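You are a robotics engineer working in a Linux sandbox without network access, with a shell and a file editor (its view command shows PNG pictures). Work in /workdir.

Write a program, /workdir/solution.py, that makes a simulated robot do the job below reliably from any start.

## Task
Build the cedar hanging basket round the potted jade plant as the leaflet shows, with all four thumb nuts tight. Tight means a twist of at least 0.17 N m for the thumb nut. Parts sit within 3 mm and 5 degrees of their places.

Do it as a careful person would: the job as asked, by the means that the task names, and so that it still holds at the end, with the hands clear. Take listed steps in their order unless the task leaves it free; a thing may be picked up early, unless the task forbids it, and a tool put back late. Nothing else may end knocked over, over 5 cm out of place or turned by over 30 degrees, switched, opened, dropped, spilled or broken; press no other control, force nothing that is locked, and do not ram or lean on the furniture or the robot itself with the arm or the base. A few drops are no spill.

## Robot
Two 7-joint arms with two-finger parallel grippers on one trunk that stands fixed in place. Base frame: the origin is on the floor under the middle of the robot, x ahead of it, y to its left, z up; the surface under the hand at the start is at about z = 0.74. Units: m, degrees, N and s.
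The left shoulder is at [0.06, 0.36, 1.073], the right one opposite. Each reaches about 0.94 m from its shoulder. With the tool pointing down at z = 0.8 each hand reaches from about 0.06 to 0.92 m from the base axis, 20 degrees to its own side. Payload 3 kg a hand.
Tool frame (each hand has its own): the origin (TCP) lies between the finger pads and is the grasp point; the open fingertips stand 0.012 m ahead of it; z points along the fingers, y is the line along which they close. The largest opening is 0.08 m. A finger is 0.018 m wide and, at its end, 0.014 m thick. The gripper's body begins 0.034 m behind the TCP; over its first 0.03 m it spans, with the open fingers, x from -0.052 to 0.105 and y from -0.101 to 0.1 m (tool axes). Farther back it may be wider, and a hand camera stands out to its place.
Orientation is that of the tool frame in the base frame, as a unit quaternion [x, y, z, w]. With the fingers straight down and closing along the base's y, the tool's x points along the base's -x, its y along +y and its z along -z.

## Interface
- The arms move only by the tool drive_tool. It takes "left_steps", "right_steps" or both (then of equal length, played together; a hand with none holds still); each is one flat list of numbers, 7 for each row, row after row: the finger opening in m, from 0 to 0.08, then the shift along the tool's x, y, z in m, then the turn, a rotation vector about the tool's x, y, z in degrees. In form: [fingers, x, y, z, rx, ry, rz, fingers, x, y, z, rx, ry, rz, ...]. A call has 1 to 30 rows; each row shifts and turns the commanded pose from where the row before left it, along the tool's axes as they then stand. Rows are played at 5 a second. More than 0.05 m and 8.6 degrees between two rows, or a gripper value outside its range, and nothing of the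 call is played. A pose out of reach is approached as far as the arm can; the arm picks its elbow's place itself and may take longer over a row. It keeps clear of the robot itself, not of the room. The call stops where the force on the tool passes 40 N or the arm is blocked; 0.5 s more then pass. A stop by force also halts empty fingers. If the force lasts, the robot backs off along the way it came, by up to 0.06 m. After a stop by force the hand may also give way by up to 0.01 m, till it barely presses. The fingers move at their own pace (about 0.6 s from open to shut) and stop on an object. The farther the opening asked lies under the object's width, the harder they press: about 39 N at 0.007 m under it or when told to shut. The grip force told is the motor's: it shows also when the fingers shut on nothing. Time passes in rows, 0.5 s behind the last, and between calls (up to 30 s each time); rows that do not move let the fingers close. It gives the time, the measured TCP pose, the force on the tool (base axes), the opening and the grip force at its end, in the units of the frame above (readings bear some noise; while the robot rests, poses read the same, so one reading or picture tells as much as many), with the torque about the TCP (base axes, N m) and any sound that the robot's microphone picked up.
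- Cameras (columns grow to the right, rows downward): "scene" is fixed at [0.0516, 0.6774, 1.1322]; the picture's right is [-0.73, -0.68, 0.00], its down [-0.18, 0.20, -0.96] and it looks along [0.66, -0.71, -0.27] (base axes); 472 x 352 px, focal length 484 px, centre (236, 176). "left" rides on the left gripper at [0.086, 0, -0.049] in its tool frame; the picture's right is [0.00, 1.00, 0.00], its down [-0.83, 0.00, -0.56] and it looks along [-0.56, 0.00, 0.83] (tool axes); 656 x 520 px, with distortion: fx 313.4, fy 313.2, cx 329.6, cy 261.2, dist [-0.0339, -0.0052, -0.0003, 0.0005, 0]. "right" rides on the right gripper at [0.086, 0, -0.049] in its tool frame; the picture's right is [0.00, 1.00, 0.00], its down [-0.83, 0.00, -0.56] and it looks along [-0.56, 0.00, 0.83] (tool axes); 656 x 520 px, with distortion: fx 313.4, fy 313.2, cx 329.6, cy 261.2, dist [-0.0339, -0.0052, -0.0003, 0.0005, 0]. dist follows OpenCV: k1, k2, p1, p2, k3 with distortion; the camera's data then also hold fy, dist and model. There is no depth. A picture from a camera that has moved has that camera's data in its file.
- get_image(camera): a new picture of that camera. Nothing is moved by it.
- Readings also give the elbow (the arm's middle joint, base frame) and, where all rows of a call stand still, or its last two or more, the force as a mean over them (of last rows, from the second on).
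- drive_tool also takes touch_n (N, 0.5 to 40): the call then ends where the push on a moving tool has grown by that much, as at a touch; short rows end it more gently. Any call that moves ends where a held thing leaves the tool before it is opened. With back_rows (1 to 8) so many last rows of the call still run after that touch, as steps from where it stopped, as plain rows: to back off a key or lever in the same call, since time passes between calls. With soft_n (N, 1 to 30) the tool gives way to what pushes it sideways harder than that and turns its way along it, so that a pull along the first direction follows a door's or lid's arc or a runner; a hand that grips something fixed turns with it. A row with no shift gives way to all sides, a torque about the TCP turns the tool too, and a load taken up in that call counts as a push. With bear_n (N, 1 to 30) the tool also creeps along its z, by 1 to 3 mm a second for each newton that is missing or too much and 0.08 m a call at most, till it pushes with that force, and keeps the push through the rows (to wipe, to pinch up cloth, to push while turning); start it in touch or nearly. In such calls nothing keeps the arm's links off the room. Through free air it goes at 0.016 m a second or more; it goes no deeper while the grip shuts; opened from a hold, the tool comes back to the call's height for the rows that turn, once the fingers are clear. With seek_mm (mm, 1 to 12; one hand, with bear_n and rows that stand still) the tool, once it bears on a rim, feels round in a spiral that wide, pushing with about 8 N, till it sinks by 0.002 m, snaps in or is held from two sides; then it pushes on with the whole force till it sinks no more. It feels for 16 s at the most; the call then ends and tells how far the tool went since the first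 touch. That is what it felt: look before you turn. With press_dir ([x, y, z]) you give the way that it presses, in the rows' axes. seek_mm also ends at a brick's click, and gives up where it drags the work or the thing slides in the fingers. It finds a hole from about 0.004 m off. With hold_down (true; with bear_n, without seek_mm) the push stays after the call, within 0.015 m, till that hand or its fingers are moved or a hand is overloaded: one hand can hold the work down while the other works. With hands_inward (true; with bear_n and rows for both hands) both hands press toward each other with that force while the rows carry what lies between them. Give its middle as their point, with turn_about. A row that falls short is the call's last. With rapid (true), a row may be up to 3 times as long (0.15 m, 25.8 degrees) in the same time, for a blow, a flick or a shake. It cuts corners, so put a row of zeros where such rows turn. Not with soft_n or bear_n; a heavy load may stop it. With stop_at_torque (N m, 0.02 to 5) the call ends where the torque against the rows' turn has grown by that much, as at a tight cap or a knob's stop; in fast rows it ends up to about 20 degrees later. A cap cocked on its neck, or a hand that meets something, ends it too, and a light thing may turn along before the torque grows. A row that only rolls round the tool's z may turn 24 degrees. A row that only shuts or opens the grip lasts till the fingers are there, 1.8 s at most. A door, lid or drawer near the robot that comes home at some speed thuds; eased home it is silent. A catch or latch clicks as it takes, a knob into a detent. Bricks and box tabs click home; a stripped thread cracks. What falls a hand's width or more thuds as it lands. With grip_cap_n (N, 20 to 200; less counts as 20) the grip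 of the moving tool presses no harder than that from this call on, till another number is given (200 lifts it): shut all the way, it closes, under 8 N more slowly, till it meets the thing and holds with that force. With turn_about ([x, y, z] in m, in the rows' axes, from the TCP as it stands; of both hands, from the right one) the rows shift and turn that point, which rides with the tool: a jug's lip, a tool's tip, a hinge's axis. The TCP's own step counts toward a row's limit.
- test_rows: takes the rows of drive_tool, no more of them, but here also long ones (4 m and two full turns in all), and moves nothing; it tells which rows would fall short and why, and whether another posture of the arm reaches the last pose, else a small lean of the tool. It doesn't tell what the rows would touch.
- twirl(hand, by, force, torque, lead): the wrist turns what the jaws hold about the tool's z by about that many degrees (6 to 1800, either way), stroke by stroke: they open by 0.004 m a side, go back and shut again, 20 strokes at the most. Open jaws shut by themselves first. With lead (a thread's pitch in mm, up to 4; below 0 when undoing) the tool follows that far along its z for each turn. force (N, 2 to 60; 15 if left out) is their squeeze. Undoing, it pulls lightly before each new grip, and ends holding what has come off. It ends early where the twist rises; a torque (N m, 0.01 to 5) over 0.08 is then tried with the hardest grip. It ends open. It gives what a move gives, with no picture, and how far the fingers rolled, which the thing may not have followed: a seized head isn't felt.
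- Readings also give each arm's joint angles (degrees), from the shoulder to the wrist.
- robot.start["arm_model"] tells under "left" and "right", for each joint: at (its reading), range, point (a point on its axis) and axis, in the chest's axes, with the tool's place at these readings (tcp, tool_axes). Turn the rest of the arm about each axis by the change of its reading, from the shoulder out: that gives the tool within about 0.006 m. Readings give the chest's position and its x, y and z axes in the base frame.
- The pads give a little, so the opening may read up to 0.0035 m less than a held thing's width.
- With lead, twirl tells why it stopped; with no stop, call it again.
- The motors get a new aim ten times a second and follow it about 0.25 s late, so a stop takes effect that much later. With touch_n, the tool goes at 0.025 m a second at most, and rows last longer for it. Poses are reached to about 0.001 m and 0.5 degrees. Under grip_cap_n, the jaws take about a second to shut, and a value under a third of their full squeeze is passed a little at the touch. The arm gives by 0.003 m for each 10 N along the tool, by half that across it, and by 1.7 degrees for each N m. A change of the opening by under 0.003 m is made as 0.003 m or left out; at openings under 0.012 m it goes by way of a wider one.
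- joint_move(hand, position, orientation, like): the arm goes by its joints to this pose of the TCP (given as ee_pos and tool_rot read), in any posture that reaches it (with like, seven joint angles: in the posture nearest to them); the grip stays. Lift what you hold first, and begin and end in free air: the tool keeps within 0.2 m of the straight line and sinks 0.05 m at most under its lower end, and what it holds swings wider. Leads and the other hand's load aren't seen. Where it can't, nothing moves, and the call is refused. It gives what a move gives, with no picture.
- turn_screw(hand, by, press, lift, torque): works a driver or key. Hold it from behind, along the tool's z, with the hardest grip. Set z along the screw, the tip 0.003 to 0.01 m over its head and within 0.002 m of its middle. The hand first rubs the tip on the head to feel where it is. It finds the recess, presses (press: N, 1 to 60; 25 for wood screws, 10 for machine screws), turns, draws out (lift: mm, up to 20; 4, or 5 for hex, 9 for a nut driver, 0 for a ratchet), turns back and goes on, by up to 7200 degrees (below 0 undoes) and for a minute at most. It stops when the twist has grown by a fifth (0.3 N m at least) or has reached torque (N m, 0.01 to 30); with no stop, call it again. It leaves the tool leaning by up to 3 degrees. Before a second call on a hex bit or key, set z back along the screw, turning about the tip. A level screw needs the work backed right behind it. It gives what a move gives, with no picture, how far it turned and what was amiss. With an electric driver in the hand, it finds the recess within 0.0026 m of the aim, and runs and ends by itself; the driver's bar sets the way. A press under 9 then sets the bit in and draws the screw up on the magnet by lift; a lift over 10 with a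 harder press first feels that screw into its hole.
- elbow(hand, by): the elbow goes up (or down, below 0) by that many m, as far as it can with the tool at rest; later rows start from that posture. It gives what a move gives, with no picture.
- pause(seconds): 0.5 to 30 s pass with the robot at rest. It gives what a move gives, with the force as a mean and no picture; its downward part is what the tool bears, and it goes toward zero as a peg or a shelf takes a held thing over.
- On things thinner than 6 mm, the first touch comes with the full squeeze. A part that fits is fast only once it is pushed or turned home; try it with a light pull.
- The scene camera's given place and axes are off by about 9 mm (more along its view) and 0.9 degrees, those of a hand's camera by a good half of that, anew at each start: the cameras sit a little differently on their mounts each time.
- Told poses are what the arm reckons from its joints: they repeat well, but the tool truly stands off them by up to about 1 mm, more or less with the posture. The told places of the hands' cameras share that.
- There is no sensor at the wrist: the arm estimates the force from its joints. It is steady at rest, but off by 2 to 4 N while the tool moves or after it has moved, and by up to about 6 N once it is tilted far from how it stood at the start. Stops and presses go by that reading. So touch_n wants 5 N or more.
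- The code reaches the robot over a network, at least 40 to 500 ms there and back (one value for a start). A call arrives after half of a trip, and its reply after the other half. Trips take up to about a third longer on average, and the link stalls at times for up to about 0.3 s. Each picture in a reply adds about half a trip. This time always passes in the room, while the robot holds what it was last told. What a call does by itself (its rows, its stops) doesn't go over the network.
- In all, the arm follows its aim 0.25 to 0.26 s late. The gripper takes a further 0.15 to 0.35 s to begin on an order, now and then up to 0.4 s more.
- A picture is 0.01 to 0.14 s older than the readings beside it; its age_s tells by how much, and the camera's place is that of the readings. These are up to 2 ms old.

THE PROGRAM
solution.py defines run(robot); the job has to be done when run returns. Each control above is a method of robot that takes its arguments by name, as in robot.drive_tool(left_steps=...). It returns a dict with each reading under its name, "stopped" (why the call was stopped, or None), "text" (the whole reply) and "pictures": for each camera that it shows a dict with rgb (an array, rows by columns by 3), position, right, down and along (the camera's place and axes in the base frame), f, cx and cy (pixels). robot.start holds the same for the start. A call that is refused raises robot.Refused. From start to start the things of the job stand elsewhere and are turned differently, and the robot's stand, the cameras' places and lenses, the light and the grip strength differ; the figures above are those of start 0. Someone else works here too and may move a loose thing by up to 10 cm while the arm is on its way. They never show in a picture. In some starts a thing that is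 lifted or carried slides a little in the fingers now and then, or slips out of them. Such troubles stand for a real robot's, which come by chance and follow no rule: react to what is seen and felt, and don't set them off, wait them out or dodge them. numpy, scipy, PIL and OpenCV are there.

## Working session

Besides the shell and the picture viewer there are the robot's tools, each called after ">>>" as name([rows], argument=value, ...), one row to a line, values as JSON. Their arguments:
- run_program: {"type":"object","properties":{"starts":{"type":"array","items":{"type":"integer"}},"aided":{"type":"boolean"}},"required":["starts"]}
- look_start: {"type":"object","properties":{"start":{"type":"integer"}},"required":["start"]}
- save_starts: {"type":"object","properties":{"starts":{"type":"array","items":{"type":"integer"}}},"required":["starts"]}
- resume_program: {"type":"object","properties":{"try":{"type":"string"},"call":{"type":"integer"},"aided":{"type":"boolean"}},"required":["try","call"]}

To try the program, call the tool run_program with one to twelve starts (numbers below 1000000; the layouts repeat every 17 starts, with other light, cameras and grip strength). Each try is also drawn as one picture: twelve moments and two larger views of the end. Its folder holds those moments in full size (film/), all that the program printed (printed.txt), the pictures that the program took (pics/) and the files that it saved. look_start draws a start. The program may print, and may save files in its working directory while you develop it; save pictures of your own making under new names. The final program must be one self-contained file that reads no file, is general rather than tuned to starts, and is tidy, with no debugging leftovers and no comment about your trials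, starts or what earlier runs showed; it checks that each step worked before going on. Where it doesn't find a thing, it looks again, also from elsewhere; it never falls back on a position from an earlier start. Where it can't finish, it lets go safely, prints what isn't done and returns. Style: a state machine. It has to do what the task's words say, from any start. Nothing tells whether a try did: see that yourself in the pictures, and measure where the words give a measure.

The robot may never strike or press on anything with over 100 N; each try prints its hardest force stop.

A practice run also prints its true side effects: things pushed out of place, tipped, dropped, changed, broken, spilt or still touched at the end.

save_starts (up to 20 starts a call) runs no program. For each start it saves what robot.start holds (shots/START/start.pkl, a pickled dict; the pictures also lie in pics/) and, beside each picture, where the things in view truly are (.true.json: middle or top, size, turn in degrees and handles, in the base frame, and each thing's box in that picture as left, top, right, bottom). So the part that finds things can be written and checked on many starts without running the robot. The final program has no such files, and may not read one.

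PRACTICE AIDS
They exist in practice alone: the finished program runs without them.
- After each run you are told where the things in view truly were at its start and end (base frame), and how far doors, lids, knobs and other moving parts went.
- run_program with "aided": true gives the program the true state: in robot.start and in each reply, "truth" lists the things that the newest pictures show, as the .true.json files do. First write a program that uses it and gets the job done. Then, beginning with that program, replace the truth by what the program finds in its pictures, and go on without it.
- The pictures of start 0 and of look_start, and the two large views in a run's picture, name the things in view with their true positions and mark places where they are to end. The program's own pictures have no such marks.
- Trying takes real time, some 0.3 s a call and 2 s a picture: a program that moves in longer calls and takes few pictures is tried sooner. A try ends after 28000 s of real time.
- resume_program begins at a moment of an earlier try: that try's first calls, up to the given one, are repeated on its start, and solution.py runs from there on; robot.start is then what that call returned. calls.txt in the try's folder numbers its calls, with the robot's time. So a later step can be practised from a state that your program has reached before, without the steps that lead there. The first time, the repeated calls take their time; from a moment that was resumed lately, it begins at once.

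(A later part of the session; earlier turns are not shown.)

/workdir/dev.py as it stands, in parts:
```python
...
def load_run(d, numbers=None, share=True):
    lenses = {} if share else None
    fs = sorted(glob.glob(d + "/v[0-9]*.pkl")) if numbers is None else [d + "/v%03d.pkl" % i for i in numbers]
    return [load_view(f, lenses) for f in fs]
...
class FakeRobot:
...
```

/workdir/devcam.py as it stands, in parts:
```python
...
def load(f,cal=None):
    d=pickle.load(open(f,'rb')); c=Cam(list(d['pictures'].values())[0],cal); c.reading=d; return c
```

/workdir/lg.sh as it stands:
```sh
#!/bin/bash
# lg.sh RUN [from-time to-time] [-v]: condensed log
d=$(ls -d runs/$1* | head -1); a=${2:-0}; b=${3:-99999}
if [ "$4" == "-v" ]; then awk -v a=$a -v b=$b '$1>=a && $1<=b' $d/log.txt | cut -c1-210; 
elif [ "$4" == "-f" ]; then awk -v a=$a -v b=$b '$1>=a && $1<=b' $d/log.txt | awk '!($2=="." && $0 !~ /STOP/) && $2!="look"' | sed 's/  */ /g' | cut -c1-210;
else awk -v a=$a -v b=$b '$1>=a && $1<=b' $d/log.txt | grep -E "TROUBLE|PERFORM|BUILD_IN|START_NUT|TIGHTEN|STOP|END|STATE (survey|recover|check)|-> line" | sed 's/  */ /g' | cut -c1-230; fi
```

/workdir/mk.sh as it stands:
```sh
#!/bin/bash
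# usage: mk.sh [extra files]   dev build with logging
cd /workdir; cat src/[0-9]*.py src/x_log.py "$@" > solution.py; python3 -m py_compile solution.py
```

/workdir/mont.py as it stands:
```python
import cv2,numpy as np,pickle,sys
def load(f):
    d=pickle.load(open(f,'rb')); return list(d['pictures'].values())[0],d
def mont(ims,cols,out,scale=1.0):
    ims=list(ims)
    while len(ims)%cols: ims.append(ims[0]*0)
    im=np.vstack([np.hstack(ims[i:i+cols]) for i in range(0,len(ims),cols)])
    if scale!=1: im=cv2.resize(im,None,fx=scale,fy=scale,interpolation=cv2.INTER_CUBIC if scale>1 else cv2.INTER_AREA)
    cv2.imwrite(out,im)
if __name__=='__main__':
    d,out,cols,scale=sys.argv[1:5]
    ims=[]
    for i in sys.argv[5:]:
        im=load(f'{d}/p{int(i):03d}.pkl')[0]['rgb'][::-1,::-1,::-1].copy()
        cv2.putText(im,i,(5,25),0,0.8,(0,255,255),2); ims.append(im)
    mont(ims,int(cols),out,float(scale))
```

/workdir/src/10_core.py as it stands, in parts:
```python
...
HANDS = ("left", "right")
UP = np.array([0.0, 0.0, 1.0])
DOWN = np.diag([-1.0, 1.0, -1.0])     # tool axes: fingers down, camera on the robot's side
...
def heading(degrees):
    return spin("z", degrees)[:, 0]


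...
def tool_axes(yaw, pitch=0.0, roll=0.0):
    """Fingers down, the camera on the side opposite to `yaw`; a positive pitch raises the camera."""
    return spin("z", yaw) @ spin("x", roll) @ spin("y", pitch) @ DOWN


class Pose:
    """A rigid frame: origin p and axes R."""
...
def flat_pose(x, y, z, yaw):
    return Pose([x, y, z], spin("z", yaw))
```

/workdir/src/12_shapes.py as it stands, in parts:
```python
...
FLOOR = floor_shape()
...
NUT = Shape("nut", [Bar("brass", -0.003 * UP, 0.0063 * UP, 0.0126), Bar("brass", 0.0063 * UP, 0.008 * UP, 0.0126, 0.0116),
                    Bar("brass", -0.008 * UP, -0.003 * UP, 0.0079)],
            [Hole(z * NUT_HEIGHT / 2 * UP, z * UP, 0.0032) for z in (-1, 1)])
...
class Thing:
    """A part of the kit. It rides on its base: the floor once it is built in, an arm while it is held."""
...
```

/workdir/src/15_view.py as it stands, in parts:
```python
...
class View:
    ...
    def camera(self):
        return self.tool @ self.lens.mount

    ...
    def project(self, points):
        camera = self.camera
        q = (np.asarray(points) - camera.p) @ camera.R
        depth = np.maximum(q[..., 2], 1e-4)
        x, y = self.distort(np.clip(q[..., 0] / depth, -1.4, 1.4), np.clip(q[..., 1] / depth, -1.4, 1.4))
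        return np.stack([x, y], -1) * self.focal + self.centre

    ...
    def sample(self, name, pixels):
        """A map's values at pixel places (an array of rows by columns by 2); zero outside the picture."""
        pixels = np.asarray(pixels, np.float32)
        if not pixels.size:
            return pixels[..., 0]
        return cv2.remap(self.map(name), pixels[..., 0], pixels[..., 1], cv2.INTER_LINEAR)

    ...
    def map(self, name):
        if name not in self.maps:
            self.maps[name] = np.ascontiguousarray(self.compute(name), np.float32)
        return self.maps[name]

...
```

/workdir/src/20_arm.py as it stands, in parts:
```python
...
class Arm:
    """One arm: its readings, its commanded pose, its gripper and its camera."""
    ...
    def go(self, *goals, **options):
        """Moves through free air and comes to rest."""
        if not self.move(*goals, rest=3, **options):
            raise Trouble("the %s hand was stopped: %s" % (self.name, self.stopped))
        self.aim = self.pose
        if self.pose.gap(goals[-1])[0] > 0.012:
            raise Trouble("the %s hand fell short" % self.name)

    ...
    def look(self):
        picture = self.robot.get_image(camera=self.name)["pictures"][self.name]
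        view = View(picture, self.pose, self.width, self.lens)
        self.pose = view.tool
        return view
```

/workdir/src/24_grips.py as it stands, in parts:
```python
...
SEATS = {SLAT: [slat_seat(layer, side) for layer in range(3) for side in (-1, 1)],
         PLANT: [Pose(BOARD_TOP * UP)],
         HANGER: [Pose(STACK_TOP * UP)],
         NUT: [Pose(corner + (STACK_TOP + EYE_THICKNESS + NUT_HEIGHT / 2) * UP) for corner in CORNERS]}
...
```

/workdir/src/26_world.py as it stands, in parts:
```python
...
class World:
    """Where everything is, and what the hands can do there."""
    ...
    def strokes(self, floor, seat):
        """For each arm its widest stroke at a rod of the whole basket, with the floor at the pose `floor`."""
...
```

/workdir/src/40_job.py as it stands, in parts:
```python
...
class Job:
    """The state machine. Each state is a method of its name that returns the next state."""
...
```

```bash
cd /workdir; cat > t_site3.py <<'E'
import dev
from dev import *
R=FakeRobot(0); arms=[Arm(R,h) for h in HANDS]
W=World(arms,0.74,[Thing(FLOOR,flat_pose(.5,0,.74,0))],None,np.empty((0,3)))
def q(f):
    w=999
    for seat in sorted(SEATS[NUT],key=lambda s:-f(s.p)[0]):
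        w=min(w,max(s.width for s in W.strokes(f,seat)))
        if w<20: break
    return w
for pitch in map(float,sys.argv[1:]):
    dev.NUT_PITCH=pitch; print("pitch",pitch)
    for x,y in product((0.42,0.48,0.54,0.6),(0.0,-0.08)):
        print(x,y,np.array([q(flat_pose(x,y,.74,yaw)) for yaw in (-45,-30,-15,-7,0,7,15,30)]).astype(int))
E
time (python3 t_site3.py -20 -25 > /tmp/a & python3 t_site3.py -30 -35 > /tmp/b; wait); cat /tmp/a /tmp/b
```

```text
pitch -20.0
0.42 0.0 [ 0  5 35 60 70 60 35  5]
0.42 -0.08 [40 60 60 65 55  0  0  0]
0.48 0.0 [ 0  0  5 50 65 50  5  0]
0.48 -0.08 [10 25 50 65 35  0  0  0]
0.54 0.0 [ 0  0 10 35 60 35 10  0]
0.54 -0.08 [ 0  0 35 60 30  0  0  0]
0.6 0.0 [ 0  0  0 25 60 25  0  0]
0.6 -0.08 [ 0  0 15 60 25  0  0  0]
pitch -25.0
0.42 0.0 [65 80 75 80 95 80 75 80]
0.42 -0.08 [90 85 70 65 60 50 45 55]
0.48 0.0 [50 50 65 80 90 80 65 45]
0.48 -0.08 [80 80 75 85 75 65 45 55]
0.54 0.0 [ 5 15 60 75 85 75 60 10]
0.54 -0.08 [45 20 70 85 70 60 25 40]
0.6 0.0 [ 0  0 55 70 80 70 55  0]
0.6 -0.08 [ 0 10 60 75 70 55 20  0]
pitch -30.0
0.42 0.0 [65 65 45 50 60 50 45 65]
0.42 -0.08 [100  70  50  55  55  50  40  70]
0.48 0.0 [75 85 60 60 65 60 60 85]
0.48 -0.08 [100  90  75  70  60  55  60  80]
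0.54 0.0 [45 75 85 75 70 75 85 75]
0.54 -0.08 [70 55 80 75 65 65 75 85]
0.6 0.0 [ 5 45 70 80 90 80 70 45]
0.6 -0.08 [20 25 50 70 85 85 75 60]
pitch -35.0
0.42 0.0 [45 50 45 50 55 50 45 50]
0.42 -0.08 [60 60 45 50 50 45 40 55]
0.48 0.0 [55 55 50 55 60 55 50 55]
0.48 -0.08 [65 70 55 60 55 55 55 60]
0.54 0.0 [50 70 60 60 70 60 60 70]
0.54 -0.08 [70 55 65 65 65 55 65 70]
0.6 0.0 [20 40 65 65 70 65 65 40]
0.6 -0.08 [25 25 50 65 70 65 75 55]
real	0m26.221s
user	0m50.514s
sys	0m0.096s
```

```bash
cd /workdir; cat > src/x_e3.py <<'E'
def run(robot):
    job = Job(robot); _JOB.append(job); L, R = job.arms
    R.go(Pose([0.55, -0.2, 1.12], DOWN))
    L.go(Pose([0.5, 0.2, 1.25], DOWN))
    R.go(Pose([0.62, -0.36, 1.0], DOWN))
    for yaw, pitch in ((-130, -45), (-95, -45)):
        L.go(Pose([0.5, 0.15, 1.25], tool_axes(yaw, 0)))
        L.go(Pose([0.5, 0.15, 1.25], tool_axes(yaw, pitch))); L.look()
    L.go(Pose([0.5, 0.15, 1.25], tool_axes(-95, 0))); L.go(Pose([0.6, 0.36, 1.1], DOWN))
    R.go(Pose([0.5, -0.2, 1.25], DOWN))
    R.go(Pose([0.5, -0.15, 1.25], tool_axes(130, 0))); R.go(Pose([0.5, -0.15, 1.25], tool_axes(130, -45))); R.look()
    R.go(Pose([0.5, -0.15, 1.25], tool_axes(130, 0))); R.go(Pose([0.5, -0.15, 1.25], DOWN))
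    R.go(Pose([0.5, -0.3, 1.25], tool_axes(-100, 0))); R.go(Pose([0.5, -0.3, 1.25], tool_axes(-110, -45))); R.look()
E
./mk.sh src/x_e3.py
```

```text
(no output)
```

>>> run_program(starts=[9], aided=true)

```text
start 9: the program ran to its end; ended at 58 s after 21 calls; force stops 0; side effects: none; picture: runs/027_start9/film.png
truly, at the start (base frame, m): basket floor middle [0.753, -0.099, 0.793], turned 91.0 degrees; cedar slat middle [0.56, 0.243, 0.75], turned 78.0 degrees; cedar slat middle [0.667, 0.13, 0.75], turned -96.0 degrees; cedar slat middle [0.455, 0.067, 0.75], turned -6.0 degrees; cedar slat middle [0.728, 0.169, 0.75], turned -95.0 degrees; cedar slat middle [0.782, 0.155, 0.75], turned -96.0 degrees; cedar slat middle [0.84, 0.14, 0.75], turned -83.0 degrees; potted jade plant middle [0.516, -0.292, 0.818], turned 86.0 degrees; basket hanger middle [0.858, -0.436, 0.862], turned 63.0 degrees; thumb nut middle [0.564, -0.042, 0.748], turned 171.0 degrees; thumb nut middle [0.658, -0.311, 0.748], turned 68.0 degrees; thumb nut middle [0.521, -0.159, 0.748], turned -15.0 degrees; thumb nut middle [0.615, -0.104, 0.748], turned -91.0 degrees; young elephant ear middle [0.59, 0.511, 0.872], turned 0.0 degrees; young money tree middle [0.705, 0.51, 0.856], turned 0.0 degrees; nursery pack middle [0.705, 0.52, 0.777], turned -90.0 degrees
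truly, at the end (base frame, m): basket floor middle [0.753, -0.099, 0.793], turned 91.0 degrees; cedar slat middle [0.56, 0.243, 0.75], turned 78.0 degrees; cedar slat middle [0.667, 0.13, 0.75], turned -96.0 degrees; cedar slat middle [0.455, 0.067, 0.75], turned -6.0 degrees; cedar slat middle [0.728, 0.169, 0.75], turned -95.0 degrees; cedar slat middle [0.782, 0.155, 0.75], turned -96.0 degrees; cedar slat middle [0.84, 0.14, 0.75], turned -83.0 degrees; potted jade plant middle [0.516, -0.292, 0.818], turned 86.0 degrees; basket hanger middle [0.858, -0.436, 0.862], turned 63.0 degrees; thumb nut middle [0.564, -0.042, 0.748], turned 171.0 degrees; thumb nut middle [0.658, -0.311, 0.748], turned 68.0 degrees; thumb nut middle [0.521, -0.159, 0.748], turned -15.0 degrees; thumb nut middle [0.615, -0.104, 0.748], turned -91.0 degrees; young elephant ear middle [0.59, 0.511, 0.872], turned 0.0 degrees; nursery pack middle [0.705, 0.52, 0.777], turned -90.0 degrees; young monstera middle [0.819, 0.511, 0.861], turned 0.0 degrees
```

```bash
cd /workdir; ./lg.sh 027 0 999 -v | cut -c1-170| tail -12; python3 dev.py 027 2 1 $(ls runs/027*/v*.pkl | sed 's/.*v0*//; s/.pkl//')
```

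```text
   21.9     . 0 l [0.5003 0.1496 1.2498] yaw -95.4 tilt 0.3 F [ 2.  -0.2 -0.3] Tz -0.05 w 0.08 g0 q [ 21 -13   4 106   1  86 -71] el -0.00   
   25.4     . 0 l [0.5988 0.3608 1.0999] yaw 0.1 tilt 0.1 F [-0.1 -1.7  0.1] Tz -0.11 w 0.08 g0 q [  4  -3  -4 117   0  66   0] el 0.00   
   28.2     . 0 r [ 0.5004 -0.2003  1.2501] yaw 0.0 tilt 0.2 F [ 1.1  1.1 -1.9] Tz -0.24 w 0.08 g0 q [  9 -16  10 110   3  86  18] el 0.02   
   32.8     . 0 r [ 0.5002 -0.1497  1.2505] yaw 129.8 tilt 0.2 F [ 0.2  0.3 -1.1] Tz -0.24 w 0.08 g0 q [  24  -13    2  106    0   86 -105] el 0.00   
   35.2     . 0 r [ 0.5008 -0.15    1.2502] yaw 130.4 tilt 45.1 F [-1.5 -0.4 -0.4] Tz -0.04 w 0.08 g0 q [  19   -2  -10   99   39  106 -118] el -0.00   
   35.2   look 3 right
   37.8     . 0 r [ 0.4998 -0.1497  1.2503] yaw 129.9 tilt 0.1 F [ 0.9  1.2 -2. ] Tz -0.08 w 0.08 g0 q [  24  -13    2  106    0   86 -105] el 0.00   
   42.4     . 0 r [ 0.5    -0.1504  1.2492] yaw -0.1 tilt 0.1 F [-0.8  1.4 -1.6] Tz -0.11 w 0.08 g0 q [ 12 -13  12 106   3  86  23] el 0.01   
   46.2     . 0 r [ 0.4998 -0.2999  1.2505] yaw -100.1 tilt 0.2 F [ 0.3  1.7 -0.2] Tz 0.03 w 0.08 g0 q [ -6 -21  11 114   4  87 104] el 0.02   
   52.8     . 0 r [ 0.499  -0.2995  1.2508] yaw 133.9 tilt 30.1 F [ 0.   0.1 -1.3] Tz -0.10 w 0.08 g0 q [  47  -11  -44  101   16  106 -128] el -0.04   
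   58.2     . 0 r [ 0.4997 -0.3003  1.2495] yaw -109.8 tilt 44.8 F [-0.9 -0.9 -2. ] Tz -0.11 w 0.08 g0 q [ 135  -58  -63   93  -67  155 -197] el -0.20   
   58.2   look 4 right
```

View /workdir/v/m.png

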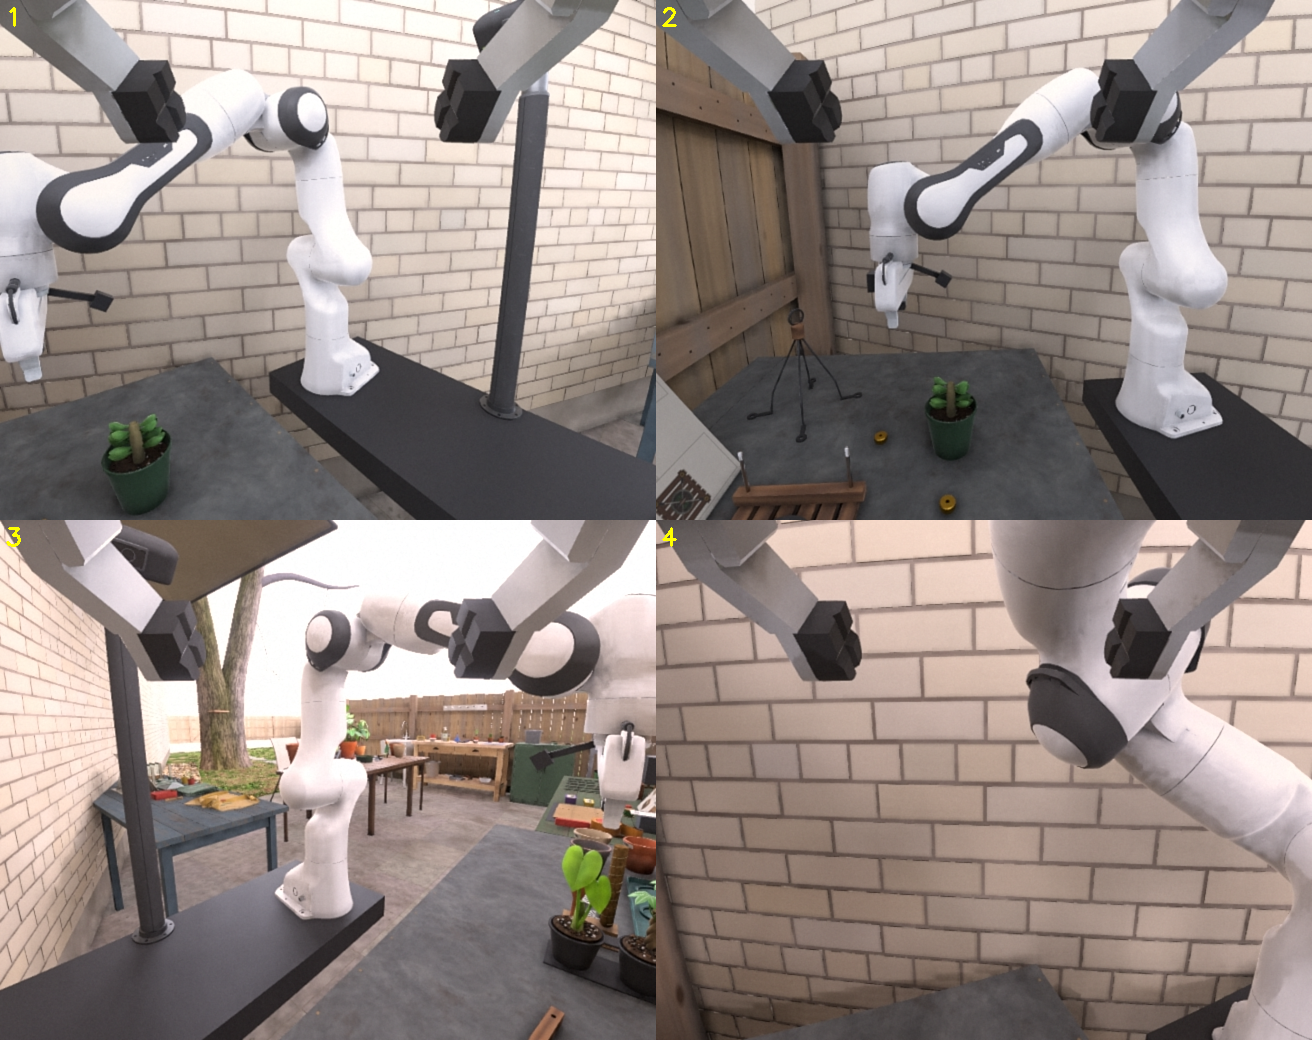

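```bash
cd /workdir; cat > t_wall.py <<'E'
from dev import *
V=load_run(glob.glob('runs/027*')[0],[1,2,4])+[v for v in load_run('runs/026_start9',range(9,19),False)]
xs=np.arange(-0.5,1.3,0.01); ys=np.arange(-1.3,0.3,0.01); zs=np.arange(0.8,1.45,0.004)
P=np.stack(np.meshgrid(xs,ys,zs,indexing='ij'),-1).reshape(-1,len(zs),3)
S=[];M=[]
for v in V:
    g=cv2.cvtColor(v.rgb,cv2.COLOR_RGB2GRAY).astype(np.float32); g=g/(cv2.GaussianBlur(g,(0,0),5)+5)-1
    v.maps['g']=np.clip(g,-.3,.3); px=v.project(P); front=((P-v.camera.p)@v.camera.R[:,2])>0.1
    c=v.rgb.astype(np.float32)+4; v.maps['b']=((c[...,0]/c[...,2]>1.04)&(c[...,0]/c[...,2]<1.5)&(c[...,0]>90)).astype(np.float32)
    m=(v.sample('open',px)>.99)&front; S.append(v.sample('g',px)*m); M.append(m)
best=np.zeros(len(P))
for i in range(len(V)):
    for j in range(i):
        if np.linalg.norm(V[i].camera.p-V[j].camera.p)<0.03: continue
        m=M[i]&M[j]; f=lambda a:cv2.blur(a.reshape(len(xs),len(ys)).astype(np.float32),(1,1)).ravel()
        n=(S[i]*S[j]*m).sum(1)/np.sqrt((S[i]**2*m).sum(1)*(S[j]**2*m).sum(1)+1e-6)
        best=np.maximum(best,n*(m.sum(1)>60))
im=(np.clip(best.reshape(len(xs),len(ys))-.4,0,.5)*510).astype(np.uint8)[::-1,::-1]
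im=cv2.cvtColor(cv2.resize(im,None,fx=5,fy=5,interpolation=0),8)
for x in np.arange(-.4,1.3,.2): r=int((xs[-1]-x)*500); cv2.line(im,(0,r),(20,r),(0,255,255)); cv2.putText(im,'%.1f'%x,(22,r),0,.4,(0,255,255))
for y in np.arange(-1.2,.3,.2): c=int((ys[-1]-y)*500); cv2.line(im,(c,0),(c,20),(0,255,255)); cv2.putText(im,'%.1f'%y,(c,32),0,.4,(0,255,255))
cv2.imwrite('v/m.png',im)
E
python3 t_wall.py
```

```text
(no output)
```

View /workdir/v/m.png

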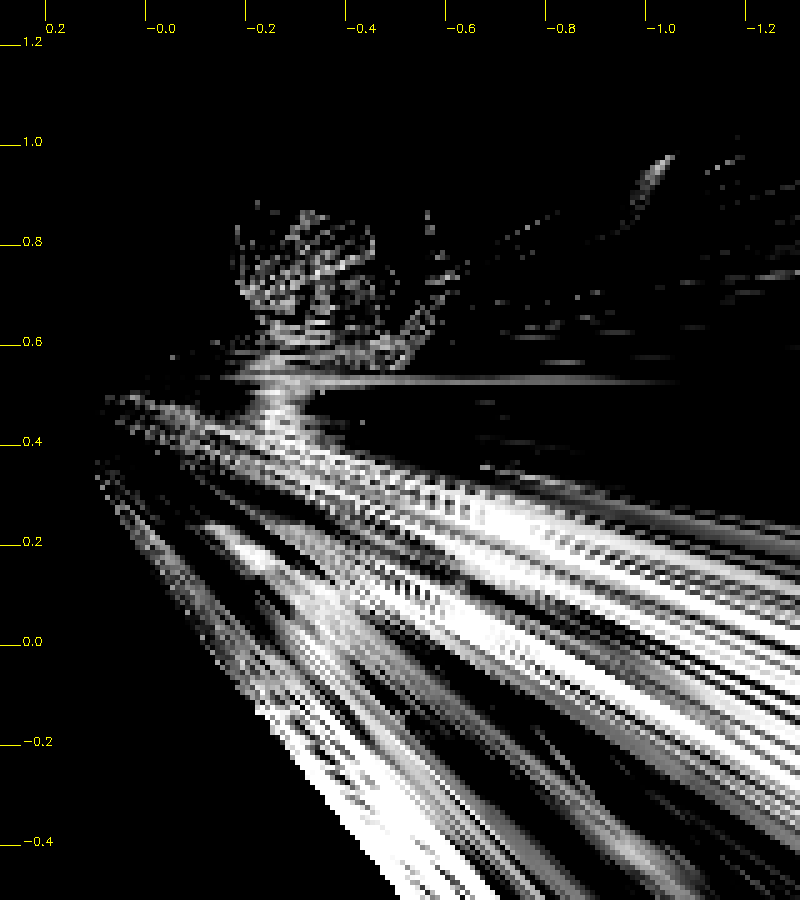

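```bash
cd /workdir; cat > t_wall.py <<'E'
from dev import *
V=load_run(glob.glob('runs/027*')[0],[1,2,4,3])
for v in V:
    g=cv2.cvtColor(v.rgb,cv2.COLOR_RGB2GRAY).astype(np.float32); v.maps['g']=np.clip(g/(cv2.GaussianBlur(g,(0,0),5)+5)-1,-.15,.15)
def rect(v,th,d,u=np.arange(-1.2,1.2,.004),z=np.arange(0.7,1.7,.004)):
    n=heading(th); P=d*n+u[None,:,None]*heading(th+90)+z[:,None,None]*UP
    px=v.project(P); m=(v.sample('open',px)>.99)&((P-v.camera.p)@v.camera.R[:,2]>.1)
    return v.sample('g',px)*m,m
for v in V:
    sc=[]
    for th in np.arange(-200,-80,2):
        g,m=rect(v,th,v.camera.p@heading(th)+0.8); sc.append(((g.sum(1)**2/(m.sum(1)+20)).sum()/((g**2).sum()+1),th))
    print(v.number,[(round(float(a),2),int(b)) for a,b in sorted(sc)[-4:]])
th=sorted(sc)[-1][1]
for th in np.arange(-140,-105,3):
    r=[]
    for d in np.arange(.3,1.1,.004):
        (a,m),(b,n)=rect(V[1],th,d),rect(V[2],th,d); m=m&n
        r.append(((a*b*m).sum()/np.sqrt((a*a*m).sum()*(b*b*m).sum()+1),d))
    print(th,np.round(max(r),3))
E
python3 t_wall.py
```

```text
1 [(0.17, -118), (0.17, -112), (0.25, -114), (0.26, -116)]
2 [(0.21, -112), (0.22, -200), (0.27, -116), (0.27, -114)]
4 [(0.25, -112), (0.29, -118), (0.37, -114), (0.41, -116)]
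3 [(0.33, -116), (0.37, -122), (0.43, -118), (0.47, -120)]
-140 [0.157 1.08 ]
-137 [0.145 1.096]
-134 [0.138 0.648]
-131 [0.143 0.3  ]
-128 [0.167 0.32 ]
-125 [0.17  0.364]
-122 [0.175 0.416]
-119 [0.218 0.48 ]
-116 [0.251 0.512]
-113 [0.242 0.532]
-110 [0.225 0.548]
-107 [0.219 0.568]
```

```bash
cd /workdir; python3 - <<'E'
import json,glob
for n in range(17):
    T={}
    for f in glob.glob('shots/%d/pics/*.true.json'%n):
        d=json.load(open(f)); d=d if isinstance(d,list) else d.get('things',d.get('truth'))
        for t in d: T[t['name']]=t
    g=lambda k:(T[k]['centre'][:2],T[k]['yaw']) if k in T else None
    print(n,g('young elephant ear'),g('basket floor'),g('basket hanger'),g('potted jade plant'))
E
for r in 0 10 11; do ./lg.sh 026_start$r | grep -E "TROUBLE|END" | cut -c1-150|head -3; done;  ./lg.sh 026_start10 | grep -B6 "stuck above" | cut -c1-200
```

```text
0 ([0.59, 0.461], 0.0) ([0.718, -0.114], 3.0) ([0.881, -0.422], -178.0) ([0.654, -0.299], -93.0)
1 ([0.59, 0.461], 0.0) ([0.721, -0.157], -85.0) ([0.852, -0.456], -38.0) ([0.572, -0.443], -15.0)
2 ([0.59, 0.461], 0.0) ([0.75, -0.13], -90.0) ([0.894, -0.456], 18.0) ([0.606, -0.461], -125.0)
3 ([0.59, 0.461], 0.0) ([0.706, -0.125], -96.0) ([0.776, -0.48], -179.0) ([0.485, -0.338], -8.0)
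4 ([0.59, 0.461], 0.0) ([0.721, -0.159], -89.0) ([0.891, -0.41], 166.0) ([0.596, -0.378], 115.0)
5 None ([0.71, -0.127], -93.0) ([0.709, -0.502], -88.0) ([0.579, -0.317], -100.0)
6 ([0.59, 0.461], 0.0) ([0.731, -0.134], -90.0) ([0.78, -0.478], 66.0) ([0.46, -0.352], -180.0)
7 ([0.59, 0.461], 0.0) ([0.729, -0.102], -90.0) ([0.908, -0.423], 98.0) ([0.626, -0.338], 115.0)
8 ([0.64, 0.411], 0.0) ([0.793, -0.178], -88.0) ([0.807, -0.505], 103.0) ([0.539, -0.403], -114.0)
9 ([0.59, 0.511], 0.0) ([0.753, -0.099], 91.0) ([0.858, -0.436], 63.0) ([0.516, -0.292], 86.0)
10 ([0.59, 0.461], 0.0) ([0.704, -0.114], 168.0) ([0.88, -0.435], -89.0) ([0.512, -0.374], 46.0)
11 ([0.59, 0.461], 0.0) ([0.755, -0.105], -86.0) ([0.8, -0.458], -79.0) ([0.573, -0.301], -99.0)
12 ([0.59, 0.461], 0.0) ([0.75, -0.13], -90.0) ([0.752, -0.417], 9.0) ([0.536, -0.237], -34.0)
13 ([0.59, 0.461], 0.0) ([0.724, -0.097], 88.0) ([0.747, -0.452], 90.0) ([0.489, -0.395], -113.0)
14 ([0.59, 0.511], 0.0) ([0.737, -0.085], -88.0) ([0.768, -0.384], -128.0) ([0.491, -0.201], 76.0)
15 ([0.64, 0.411], 0.0) ([0.8, -0.18], -90.0) ([0.792, -0.499], 103.0) ([0.521, -0.238], -47.0)
16 ([0.59, 0.511], 0.0) ([0.756, -0.065], -87.0) ([0.782, -0.343], -176.0) ([0.46, -0.141], -51.0)
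 759.3 TROUBLE the floor is not where it should be | nuts:1969 start_nut:1770 line_up:1702 locate:1573
 847.5 TROUBLE not found: floor, slat, plant, hanger, nut | survey:1922
 920.8 TROUBLE not found: floor, slat, plant, hanger, nut | survey:1922
 326.9 TROUBLE the slat stuck above its seat | slats:1954 build:1950 build_in:1732
 882.9 TROUBLE the left hand was stopped: stopped in row 3 (left hand): the arm was blocked (forearm on something outside); the commanded pose is now 
 1005.7 TROUBLE the left hand was stopped: stopped in row 2 (left hand): the arm was blocked (forearm on something outside); the commanded pose is now
 1417.1 TROUBLE the floor is not where it should be | nuts:1969 start_nut:1770 line_up:1702 locate:1573
 1534.7 TROUBLE the left hand fell short | nuts:1969 start_nut:1770 line_up:1700 go:994
 1539.4 TROUBLE the left hand was stopped: stopped in row 4 (left hand): the arm was blocked (forearm on something outside); the commanded pose is now
 251.5 -> line_up [-0.09 0.07 0. ]
 264.2 BUILD_IN left BUILD slat [0.7318 0.1501 0.7494] yaw 87 -> [ 0.5857 -0.1017 0.8007] yaw 58 open 0.025
 287.4 -> line_up [-0.19 0.4 0. ]
 300.1 BUILD_IN left BUILD slat [0.7794 0.1218 0.7494] yaw 90 -> [0.5614 0.0085 0.8207] yaw 148 open 0.025
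 321.6 -> line_up [-0.13 0.52 0. ]
 326.9 . 171 l [0.5579 0.0103 0.8446] yaw -32.5 tilt 14.8 F [ 0.3 -0.5 0.7] Tz -0.01 w 0.0196 g21 q [ 34 35 1 101 0 59 2] el 0.00 STOP stopped in row 5 (left hand): the force on the tool changed by as
 326.9 TROUBLE the slat stuck above its seat | slats:1954 build:1950 build_in:1732
```

```bash
cd /workdir; for r in 0 9 10 11; do echo $r; grep -oE " [lr] \[.* w 0.0(1[89]|2[34])[0-9]* g[0-9]+" runs/026_start$r/log.txt | awk '{print $1,$NF}' | sort | uniq -c | sort -k1nr | head -6 | tr '\n' ';'; echo; done;  ./lg.sh 026_start10 312 345 -v | cut -c1-200
```

```text
0
     57 r g39;     47 l g39;      8 l g40;      6 l g38;      6 r g38;      4 r g40;
9
     51 l g29;     17 r g29;      8 r g0;      6 l g28;      3 l g30;      3 r g28;
10
    160 l g21;     56 r g21;     12 l g20;     12 l g22;      8 l g0;      6 r g20;
11
    167 l g40;    128 r g40;      7 l g39;      6 l g41;      6 r g41;      2 r g39;
  312.3     . 163 l [0.7795 0.1262 0.7555] yaw -90.0 tilt 15.1 F [1.4 0.6 1.8] Tz 0.13 w 0.0196 g21 q [ 20  68   2  56 -18  62 -60] el 0.01   
  314.6     . 164 l [0.7795 0.1262 0.7754] yaw -90.0 tilt 15.1 F [1.2 1.6 0.6] Tz -0.10 w 0.0196 g21 q [ 20  66   2  58 -18  63 -60] el 0.01   
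  314.6 LINE_UP 
  318.6     . 165 l [ 0.5185 -0.0585  0.8776] yaw -32.2 tilt 14.9 F [-0.7  2.6  0.8] Tz -0.02 w 0.0196 g21 q [38 34  5 97  0 64 10] el 0.01   
  318.6   look 56 left
  318.6       fit slat held 0.93/28 by [ 0.1 -0.1  0.6] [-0.2 -0.2  0.1] ERR [ 0.1  0.2 -0.6] yaw -0.2 tilt 0.3/0
  318.6       fit floor [56] 0.84/344 by [-0.1  0.1  0.2] [ 0.  0. -0.] ERR [-0.5  0.1 -0.6] yaw -0.4 tilt 0.0/0
  318.6       fit floor [56] 0.75/210 by [0.1 0.  0.2] [0. 0. 0.] ERR [-0.5  0.1 -0.4] yaw -0.4 tilt 0.0/0
  321.6     . 167 l [0.558  0.0102 0.8662] yaw -32.6 tilt 15.1 F [0.5 3.2 1.2] Tz 0.12 w 0.0196 g21 q [ 34  33   1 100   0  62   2] el 0.00   
  321.6   look 57 left
  321.6       fit slat held 1.00/32 by [-0.1 -0.  -0. ] [-0.1 -0.  -0. ] ERR [-0.5  0.8 -1.1] yaw 0.5 tilt 0.2/0
  321.6       fit floor [57] 0.75/217 by [-0.  -0.1  0. ] [0. 0. 0.] ERR [-0.5  0.1 -0.4] yaw -0.4 tilt 0.0/0
  321.6       fit floor [56, 57] 0.72/375 by [-0.1  0.1  0. ] [ 0.  0. -0.] ERR [-0.6  0.1 -0.4] yaw -0.5 tilt 0.0/0
  321.6   -> line_up [-0.13  0.52  0.  ]
  324.9     . 169 l [0.5581 0.01   0.8523] yaw -32.6 tilt 15.1 F [-0.7  1.7  0.9] Tz 0.08 w 0.0196 g21 q [ 34  34   1 100   0  60   2] el 0.00   
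  324.9   look 58 left
  324.9       fit slat held 1.00/31 by [-0.  -0.   0.1] [-0.1 -0.  -0. ] ERR [-0.4  0.6 -0.9] yaw 0.5 tilt 0.3/0
  326.9     . 171 l [0.5579 0.0103 0.8446] yaw -32.5 tilt 14.8 F [ 0.3 -0.5  0.7] Tz -0.01 w 0.0196 g21 q [ 34  35   1 101   0  59   2] el 0.00 STOP stopped in row 5 (left hand): the force on the tool
  326.9 TROUBLE the slat stuck above its seat | slats:1954 build:1950 build_in:1732
  326.9 STATE recover call 171
  328.1     . 172 l [0.558  0.0102 0.8442] yaw -32.6 tilt 15.2 F [0.4 0.5 1.2] Tz -0.02 w 0.0196 g21 q [ 34  35   1 100   0  60   3] el 0.00   
  328.1 PUT_AWAY 
  330.1     . 173 l [0.5577 0.0104 0.8644] yaw -32.6 tilt 15.2 F [-1.8  1.8  1.4] Tz -0.18 w 0.0196 g21 q [ 34  33   2 100   0  62   3] el 0.00   
  333.1     . 174 l [0.4469 0.1824 0.8813] yaw -32.7 tilt 15.8 F [2.  2.2 1.5] Tz 0.08 w 0.0196 g21 q [ 27   6  -2 140  -2  49  -6] el -0.00   
  335.0     . 175 l [0.4468 0.1828 0.776 ] yaw -32.5 tilt 15.5 F [0.1 0.  1.5] Tz 0.11 w 0.0196 g21 q [ 26  22  -1 140  -3  34  -4] el -0.00   
  335.0   look 59 left
  335.0       fit slat held 1.00/43 by [ 0.1 -0.1  0.2] [-2.3 -3.5 -0. ] ERR [-0.6  0.4  0. ] yaw 0.3 tilt 4.1/4
  336.8     . 177 l [0.4465 0.1821 0.7614] yaw -32.6 tilt 19.3 F [-0.2  2.8  2.2] Tz 0.15 w 0.0196 g22 q [ 27  25  -1 136  -3  38  -4] el -0.00   
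  338.7     . 178 l [0.447  0.1818 0.7558] yaw -32.6 tilt 19.3 F [0.  2.8 2.7] Tz 0.19 w 0.0196 g21 q [ 27  26  -1 136  -3  37  -4] el -0.00 STOP stopped in row 5 (left hand): the force on the tool ch
  340.8     . 179 l [0.4472 0.1814 0.7759] yaw -32.6 tilt 19.3 F [0.  1.5 1.7] Tz -0.05 w 0.0317 g0 q [ 27  23  -1 136  -3  40  -4] el -0.00   
  342.6     . 180 l [0.4467 0.1822 0.8156] yaw -32.6 tilt 19.3 F [-0.2  1.1  0.5] Tz 0.07 w 0.0317 g0 q [ 26  17  -1 138  -3  45  -4] el -0.00   
  342.6   look 60 left
  342.6       fit slat [60] 1.00/96 by [-0.2  0.4 -0.2] [0. 0. 0.] ERR [-1.   0.9 -0.8] yaw 0.4 tilt 0.0/0
  342.6       fit slat [60] 1.00/96 by [ 0. -0. -0.] [0. 0. 0.] ERR [-1.   0.9 -0.8] yaw 0.4 tilt 0.0/0
  342.6 STATE survey call 181
```

```bash
cd /workdir; python3 - <<'E'
from dev import *
for v in load_run('runs/026_start10',[55,58,59],False):
    print(v.number,[(t['name'][-5:],t['centre'],t['yaw'],t['tilt']) for t in v.truth if 'slat' in t['name'] or 'floor' in t['name']])
E
sed -n 168,173p runs/026_start10/calls.txt | cut -c1-400; python3 dev.py 026_start10 2 1 57 58;  ./lg.sh 026_start10 800 880 -v | cut -c1-150 | tail -32
```

```text
55 [('floor', [0.519, -0.059, 0.793], 148.0, 0), (' slat', [0.451, -0.017, 0.802], 57.0, 0), (' slat', [0.476, -0.127, 0.782], 148.0, 0), (' slat', [0.562, 0.008, 0.782], -32.0, 0), (' slat', [0.587, -0.103, 0.802], -122.0, 0), (' slat', [0.78, 0.122, 0.75], -90.0, 0), (' slat', [0.826, 0.148, 0.75], -86.0, 0)]
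58 [('floor', [0.519, -0.059, 0.793], 148.0, 0), (' slat', [0.451, -0.017, 0.802], 57.0, 0), (' slat', [0.476, -0.127, 0.782], 148.0, 0), (' slat', [0.562, 0.008, 0.782], -32.0, 0), (' slat', [0.587, -0.103, 0.802], -122.0, 0), (' slat', [0.562, 0.007, 0.847], -33.0, 0), (' slat', [0.826, 0.148, 0.75], -86.0, 0)]
59 [('floor', [0.52, -0.06, 0.793], 147.0, 0), (' slat', [0.452, -0.017, 0.802], 57.0, 0), (' slat', [0.476, -0.127, 0.782], 147.0, 0), (' slat', [0.563, 0.008, 0.782], -32.0, 0), (' slat', [0.587, -0.103, 0.802], -123.0, 0), (' slat', [0.451, 0.18, 0.77], -33.0, 4), (' slat', [0.826, 0.148, 0.75], -86.0, 0)]
168 321.8 s get_image
169 324.9 s drive_tool
170 325.2 s get_image
171 326.9 s drive_tool
172 328.1 s drive_tool
173 330.1 s drive_tool
  818.3     . 377 r [ 0.544  -0.1705  0.8517] yaw 157.8 tilt 10.1 F [ 1.   1.1 -2.5] Tz 0.34 w 0.0239 g21 q [  -3   21   23  128   -2   41 -137] el -0
  822.0     . 378 r [ 0.5439 -0.1706  0.8514] yaw 47.4 tilt 10.0 F [ 1.3 -1.  -1.6] Tz 0.07 w 0.0239 g21 q [ 16  16   5 139  11  17 -37] el -0.00   
  827.1     . 379 r [ 0.5434 -0.1704  0.8514] yaw 157.5 tilt 9.9 F [ 0.5 -0.8 -2.3] Tz 0.12 w 0.0245 g20 q [  -3   21   23  128   -2   40 -137] el -0.
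  833.9     . 380 r [ 0.5437 -0.1704  0.8513] yaw 112.7 tilt 10.1 F [ 0.5 -1.7 -0.4] Tz 0.36 w 0.0245 g20 q [   1   18   19  133    8   31 -101] el -0
  837.5     . 381 r [ 0.5438 -0.1704  0.8511] yaw 157.7 tilt 10.1 F [ 2.1 -0.2 -1.2] Tz 0.24 w 0.0239 g22 q [  -4   21   24  128   -2   40 -137] el -0
  839.8     . 382 r [ 0.5438 -0.1704  0.8511] yaw 147.6 tilt 10.1 F [-0.1  0.2 -0.5] Tz 0.05 w 0.0239 g21 q [  -4   20   23  129    0   38 -129] el -0
  842.5     . 383 r [ 0.5447 -0.1705  0.8515] yaw 158.0 tilt 9.9 F [-0.1 -2.7 -0.6] Tz 0.04 w 0.0243 g21 q [  -4   21   24  128   -3   40 -137] el -0.
  844.9     . 384 r [ 0.5444 -0.1706  0.8519] yaw 146.5 tilt 9.9 F [-0.1 -1.2 -2.4] Tz 0.30 w 0.0239 g22 q [  -4   20   23  129    0   38 -128] el -0.
  847.4     . 385 r [ 0.5434 -0.1706  0.8507] yaw 157.7 tilt 9.8 F [-1.  -2.2  0.6] Tz 0.20 w 0.0245 g21 q [  -4   21   24  128   -3   40 -136] el -0.
  853.4     . 386 r [ 0.5434 -0.1703  0.851 ] yaw 116.1 tilt 10.2 F [ 1.  -1.  -1.1] Tz 0.18 w 0.0239 g21 q [  -1   18   20  133    7   31 -104] el -0
  855.5     . 387 r [ 0.5432 -0.1697  0.8708] yaw 116.1 tilt 10.1 F [ 0.7 -1.5 -2.2] Tz 0.35 w 0.0349 g0 q [  -2   16   21  133    8   34 -104] el -0.
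  857.2     . 388 r [ 0.5431 -0.1702  0.9109] yaw 116.1 tilt 10.2 F [-1.5 -0.3 -1.1] Tz 0.09 w 0.0349 g0 q [  -2   10   22  132   10   40 -104] el -0.
  857.2   look 119 right
  857.2       fit floor [119] 0.66/197 by [ 0.5 -0.5  0.1] [ 0.   0.  -0.1] ERR [ 0.2 -0.3  0.6] yaw 0.3 tilt 0.0/0
  857.2       fit floor [119] 0.64/121 by [-0.2 -1.4  0.4] [0.  0.  0.3] ERR [-0.1 -1.6  0.9] yaw 0.5 tilt 0.0/0
  857.2       fit nut [119] 0.44/77 by [-0.3  1.  -0.2] [-0.4 -0.6  0. ] ERR [ 1.2 -1.1  0.2] yaw 45.6 tilt 0.7/0
  857.2       fit nut [119] 0.47/79 by [ 0.  -0.  -0.1] [-0.9 -0.6 -0. ] ERR [ 1.2 -1.1  0.1] yaw 45.6 tilt 1.8/0
  857.2 STATE nuts call 389
  857.2 START_NUT left BUILD nut [0.6139 0.1317 0.7474] yaw -0 -> [ 0.6303 -0.037   0.8434] yaw -12 open 0.035
  862.8     . 390 r [ 0.3596 -0.4591  1.1503] yaw 0.1 tilt 0.1 F [ 1.1  0.9 -1.6] Tz 0.15 w 0.0349 g0 q [-33 -46  11 147   8  79 -27] el 0.06   
  863.8     . 391 r [ 0.3597 -0.4591  1.1503] yaw 0.1 tilt 0.1 F [ 1.1  0.9 -1.5] Tz 0.18 w 0.0349 g0 q [-33 -46  11 147   8  79 -27] el 0.06   
  869.4     . 392 l [0.6148 0.1318 0.8161] yaw -160.1 tilt 9.9 F [-1.5  0.2  3.4] Tz 0.16 w 0.0355 g0 q [  24   34   -3  109   11   45 -148] el -0.01 
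  869.4   look 120 left
  869.4       fit nut [120] 0.94/80 by [-0.3  0.4 -0.7] [ 0.  0. -0.] ERR [-1.4  0.2 -1.3] yaw 46.0 tilt 0.0/0
  869.4       fit nut [120] 0.94/80 by [-0.2 -0.  -0.2] [0. 0. 0.] ERR [-1.6  0.1 -1.5] yaw 46.0 tilt 0.0/0
  874.1     . 394 l [0.6129 0.1319 0.7556] yaw -160.1 tilt 9.9 F [-0.2  1.2  0.9] Tz 0.13 w 0.0355 g0 q [  24   41   -2  108   13   40 -149] el -0.01 
  874.1   look 121 left
  874.1       fit nut [121] 0.88/69 by [0.1 0.1 0.3] [ 0.  0. -0.] ERR [-1.5  0.2 -1.2] yaw 46.0 tilt 0.0/0
  874.1       fit nut [120, 121] 0.91/149 by [0.3 0.  0.1] [ 0.  0. -0.] ERR [-1.2  0.3 -1.1] yaw 46.0 tilt 0.0/0
  875.8     . 396 l [0.6129 0.1319 0.7555] yaw -160.1 tilt 9.9 F [-0.1  1.5  0.6] Tz 0.13 w 0.0243 g21 q [  24   41   -2  108   13   40 -149] el -0.01
  878.1     . 397 l [0.6128 0.1323 0.7756] yaw -160.1 tilt 9.9 F [ 0.   2.3 -0.3] Tz 0.03 w 0.0243 g21 q [  24   38   -2  109   12   41 -148] el -0.01
  878.1 LINE_UP 
```

View /workdir/v/m.png

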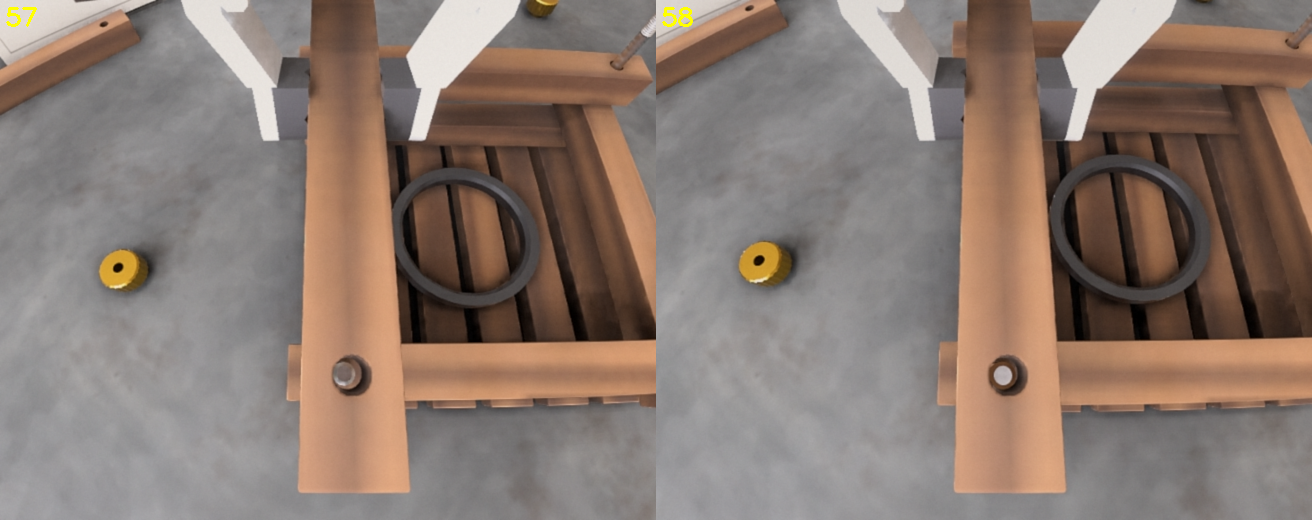

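```bash
cd /workdir; grep -E "STATE nuts|TIGHTEN" runs/026_start10/log.txt | head; python3 - <<'E'
from dev import *
v=load_run('runs/026_start10',[119],False)[0]
print([t for t in v.truth if 'nut' in t['name']][:2])
E
./lg.sh 026_start10 640 860 -v | grep " r \[" | awk '{for(i=1;i<=NF;i++){if($i=="yaw")y=$(i+1); if($i=="Tz")t=$(i+1); if($i=="w")w=$(i+1)}; printf "%s/%s/%s ", y,t,w; if(NR%6==0)print ""}'; cat src/x_exp.py
```

```text
  613.2 STATE nuts call 320
  642.0 STATE nuts call 336
  642.0 TIGHTEN [ 0.5442 -0.1703  0.8487]
  857.2 STATE nuts call 389
  973.9 STATE nuts call 448
 1096.1 STATE nuts call 510
 1137.2 STATE nuts call 529
 1137.2 TIGHTEN [0.4981 0.0463 0.8473]
 1374.7 STATE nuts call 588
 1409.6 STATE nuts call 605
[{'name': 'thumb nut', 'centre': [0.615, 0.132, 0.748], 'size': [0.025, 0.025, 0.016], 'yaw': 134.0, 'tilt': 0, 'foot_top_z': [0.74, 0.756]}, {'name': 'thumb nut', 'centre': [0.748, -0.304, 0.748], 'size': [0.025, 0.025, 0.016], 'yaw': -12.0, 'tilt': 0, 'foot_top_z': [0.74, 0.756]}]
102.7/0.22/0.0347 102.7/0.21/0.0347 102.1/0.08/0.0347 102.1/0.09/0.0347 157.5/0.13/0.0241 47.7/0.28/0.0241 
157.4/0.18/0.0247 47.6/0.07/0.0247 157.8/-0.01/0.0243 47.7/0.23/0.0243 157.6/0.14/0.0241 47.5/0.27/0.0239 
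157.7/0.24/0.0245 47.5/0.17/0.0245 157.8/0.11/0.0243 47.6/0.13/0.0243 157.6/0.16/0.0239 47.8/0.16/0.0239 
157.7/0.20/0.0245 47.4/0.14/0.0245 157.9/0.30/0.0245 47.5/0.17/0.0243 157.8/0.16/0.0239 47.6/0.20/0.0239 
157.6/0.17/0.0245 47.7/0.20/0.0245 157.8/0.21/0.0245 47.5/0.20/0.0245 157.4/0.20/0.0239 47.8/0.22/0.0239 
157.8/0.17/0.0245 47.3/0.20/0.0245 157.8/0.22/0.0245 47.7/0.27/0.0245 157.6/0.12/0.0239 47.7/0.09/0.0239 
157.6/0.29/0.0245 47.6/0.21/0.0245 157.8/0.16/0.0245 47.7/0.14/0.0245 157.8/0.34/0.0239 47.4/0.07/0.0239 
157.5/0.12/0.0245 112.7/0.36/0.0245 157.7/0.24/0.0239 147.6/0.05/0.0239 158.0/0.04/0.0243 146.5/0.30/0.0239 
157.7/0.20/0.0245 116.1/0.18/0.0239 116.1/0.35/0.0349 116.1/0.09/0.0349 SURVEY = {"right": [(0.50, -0.32, 1.05, 0, 25), (0.62, -0.42, 1.08, 0, 10), (0.66, -0.52, 1.08, 50, 10), (0.72, -0.25, 1.08, -55, 10),
                    (0.58, -0.08, 1.03, -55, 0), (0.58, -0.08, 1.03, 0, -5), (0.58, -0.04, 1.03, 70, 0), (0.60, -0.04, 1.03, 130, 10),
                    (0.68, -0.04, 1.03, 185, 0), (0.74, -0.32, 1.08, 170, 25)],
          "left": [(0.48, 0.16, 1.05, 0, 25), (0.62, 0.15, 1.06, 0, 10), (0.58, 0.10, 1.03, 55, 0), (0.58, 0.10, 1.03, 0, -5),
                   (0.58, 0.10, 1.03, -70, 0), (0.60, 0.10, 1.03, -130, 10), (0.68, 0.10, 1.03, -185, 0), (0.74, 0.12, 1.08, -180, 25)]}
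def run(robot):
    arms = {h: Arm(robot, h) for h in HANDS}; views = []
    for h, o in (("left", "right"), ("right", "left")):
        A, O = arms[h], arms[o]
        O.move(Pose(at_height(O.aim.p, 1.12), O.aim.R), O.parking)
        A.move(Pose(at_height(A.aim.p, 1.08), A.aim.R)); own = []
        for x, y, z, yaw, pitch in SURVEY[h]:
            A.move(Pose([x, y, z], tool_axes(yaw, pitch)), rest=3); own.append(A.look())
        level = calibrate(A.lens, own, 0.74); views += own
    F = Finder(views, level); plant = F.plant([]); hanger = F.hanger([])
    A = arms["right"]; A.opening = 0.04
    # hanger by its loop
    g = [hanger.pose @ Pose(0.2335 * UP, tool_axes(yaw)) for yaw in (0, 180)]
    T = min(g, key=lambda t: abs(A.chain.posture(t).roll + 45))
    A.go(T.raised(0.06)); A.look(); A.move(T, touch_n=8, rest=3); A.look(); A.jaws(0.0, 4); A.look()
    if A.width > 0.001:
        A.move(T.raised(0.02), step=0.005); A.go(T.raised(0.08)); A.look(); show(robot, "hanger")
        A.go(T.raised(0.08).shifted([-0.05, 0, 0])); A.look(); show(robot, "hanger"); A.go(T.raised(0.08)); A.look()
        A.move(T.raised(0.01)); A.move(T, step=0.003, touch_n=8, rest=2); A.look()
    A.jaws(0.04); A.go(T.raised(0.08)); A.look(); show(robot, "hanger")
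    g = [plant.pose @ Pose(0.128 * UP, tool_axes(yaw)) for yaw in (90, 270)]
    T = min(g, key=lambda t: abs(A.chain.posture(t).roll + 45)); A.opening = 0.045
    A.go(T.raised(0.19), T.raised(0.06)); A.look(); A.move(T, touch_n=8, rest=3); A.look(); A.jaws(0.0, 4); A.look(); show(robot, "jade")
    A.move(T.raised(0.02), step=0.005); A.go(T.raised(0.08)); A.look(); show(robot, "jade")
    A.go(T.raised(0.08).shifted([0, -0.05, 0])); A.go(T.raised(0.08)); A.look(); show(robot, "jade")
    A.move(T.raised(0.01)); A.move(T, step=0.003, touch_n=8, rest=2); A.look()
    A.jaws(0.045); A.go(T.raised(0.08)); A.look(); show(robot, "jade")
    r = robot.test_rows(right_steps=[0.04, 0, 0, -0.1, 0, 0, 0, 0.04, 0.0, 0.6, 0, 0, 0, 0]); log({k: v for k, v in r.items() if k != "pictures"})
```

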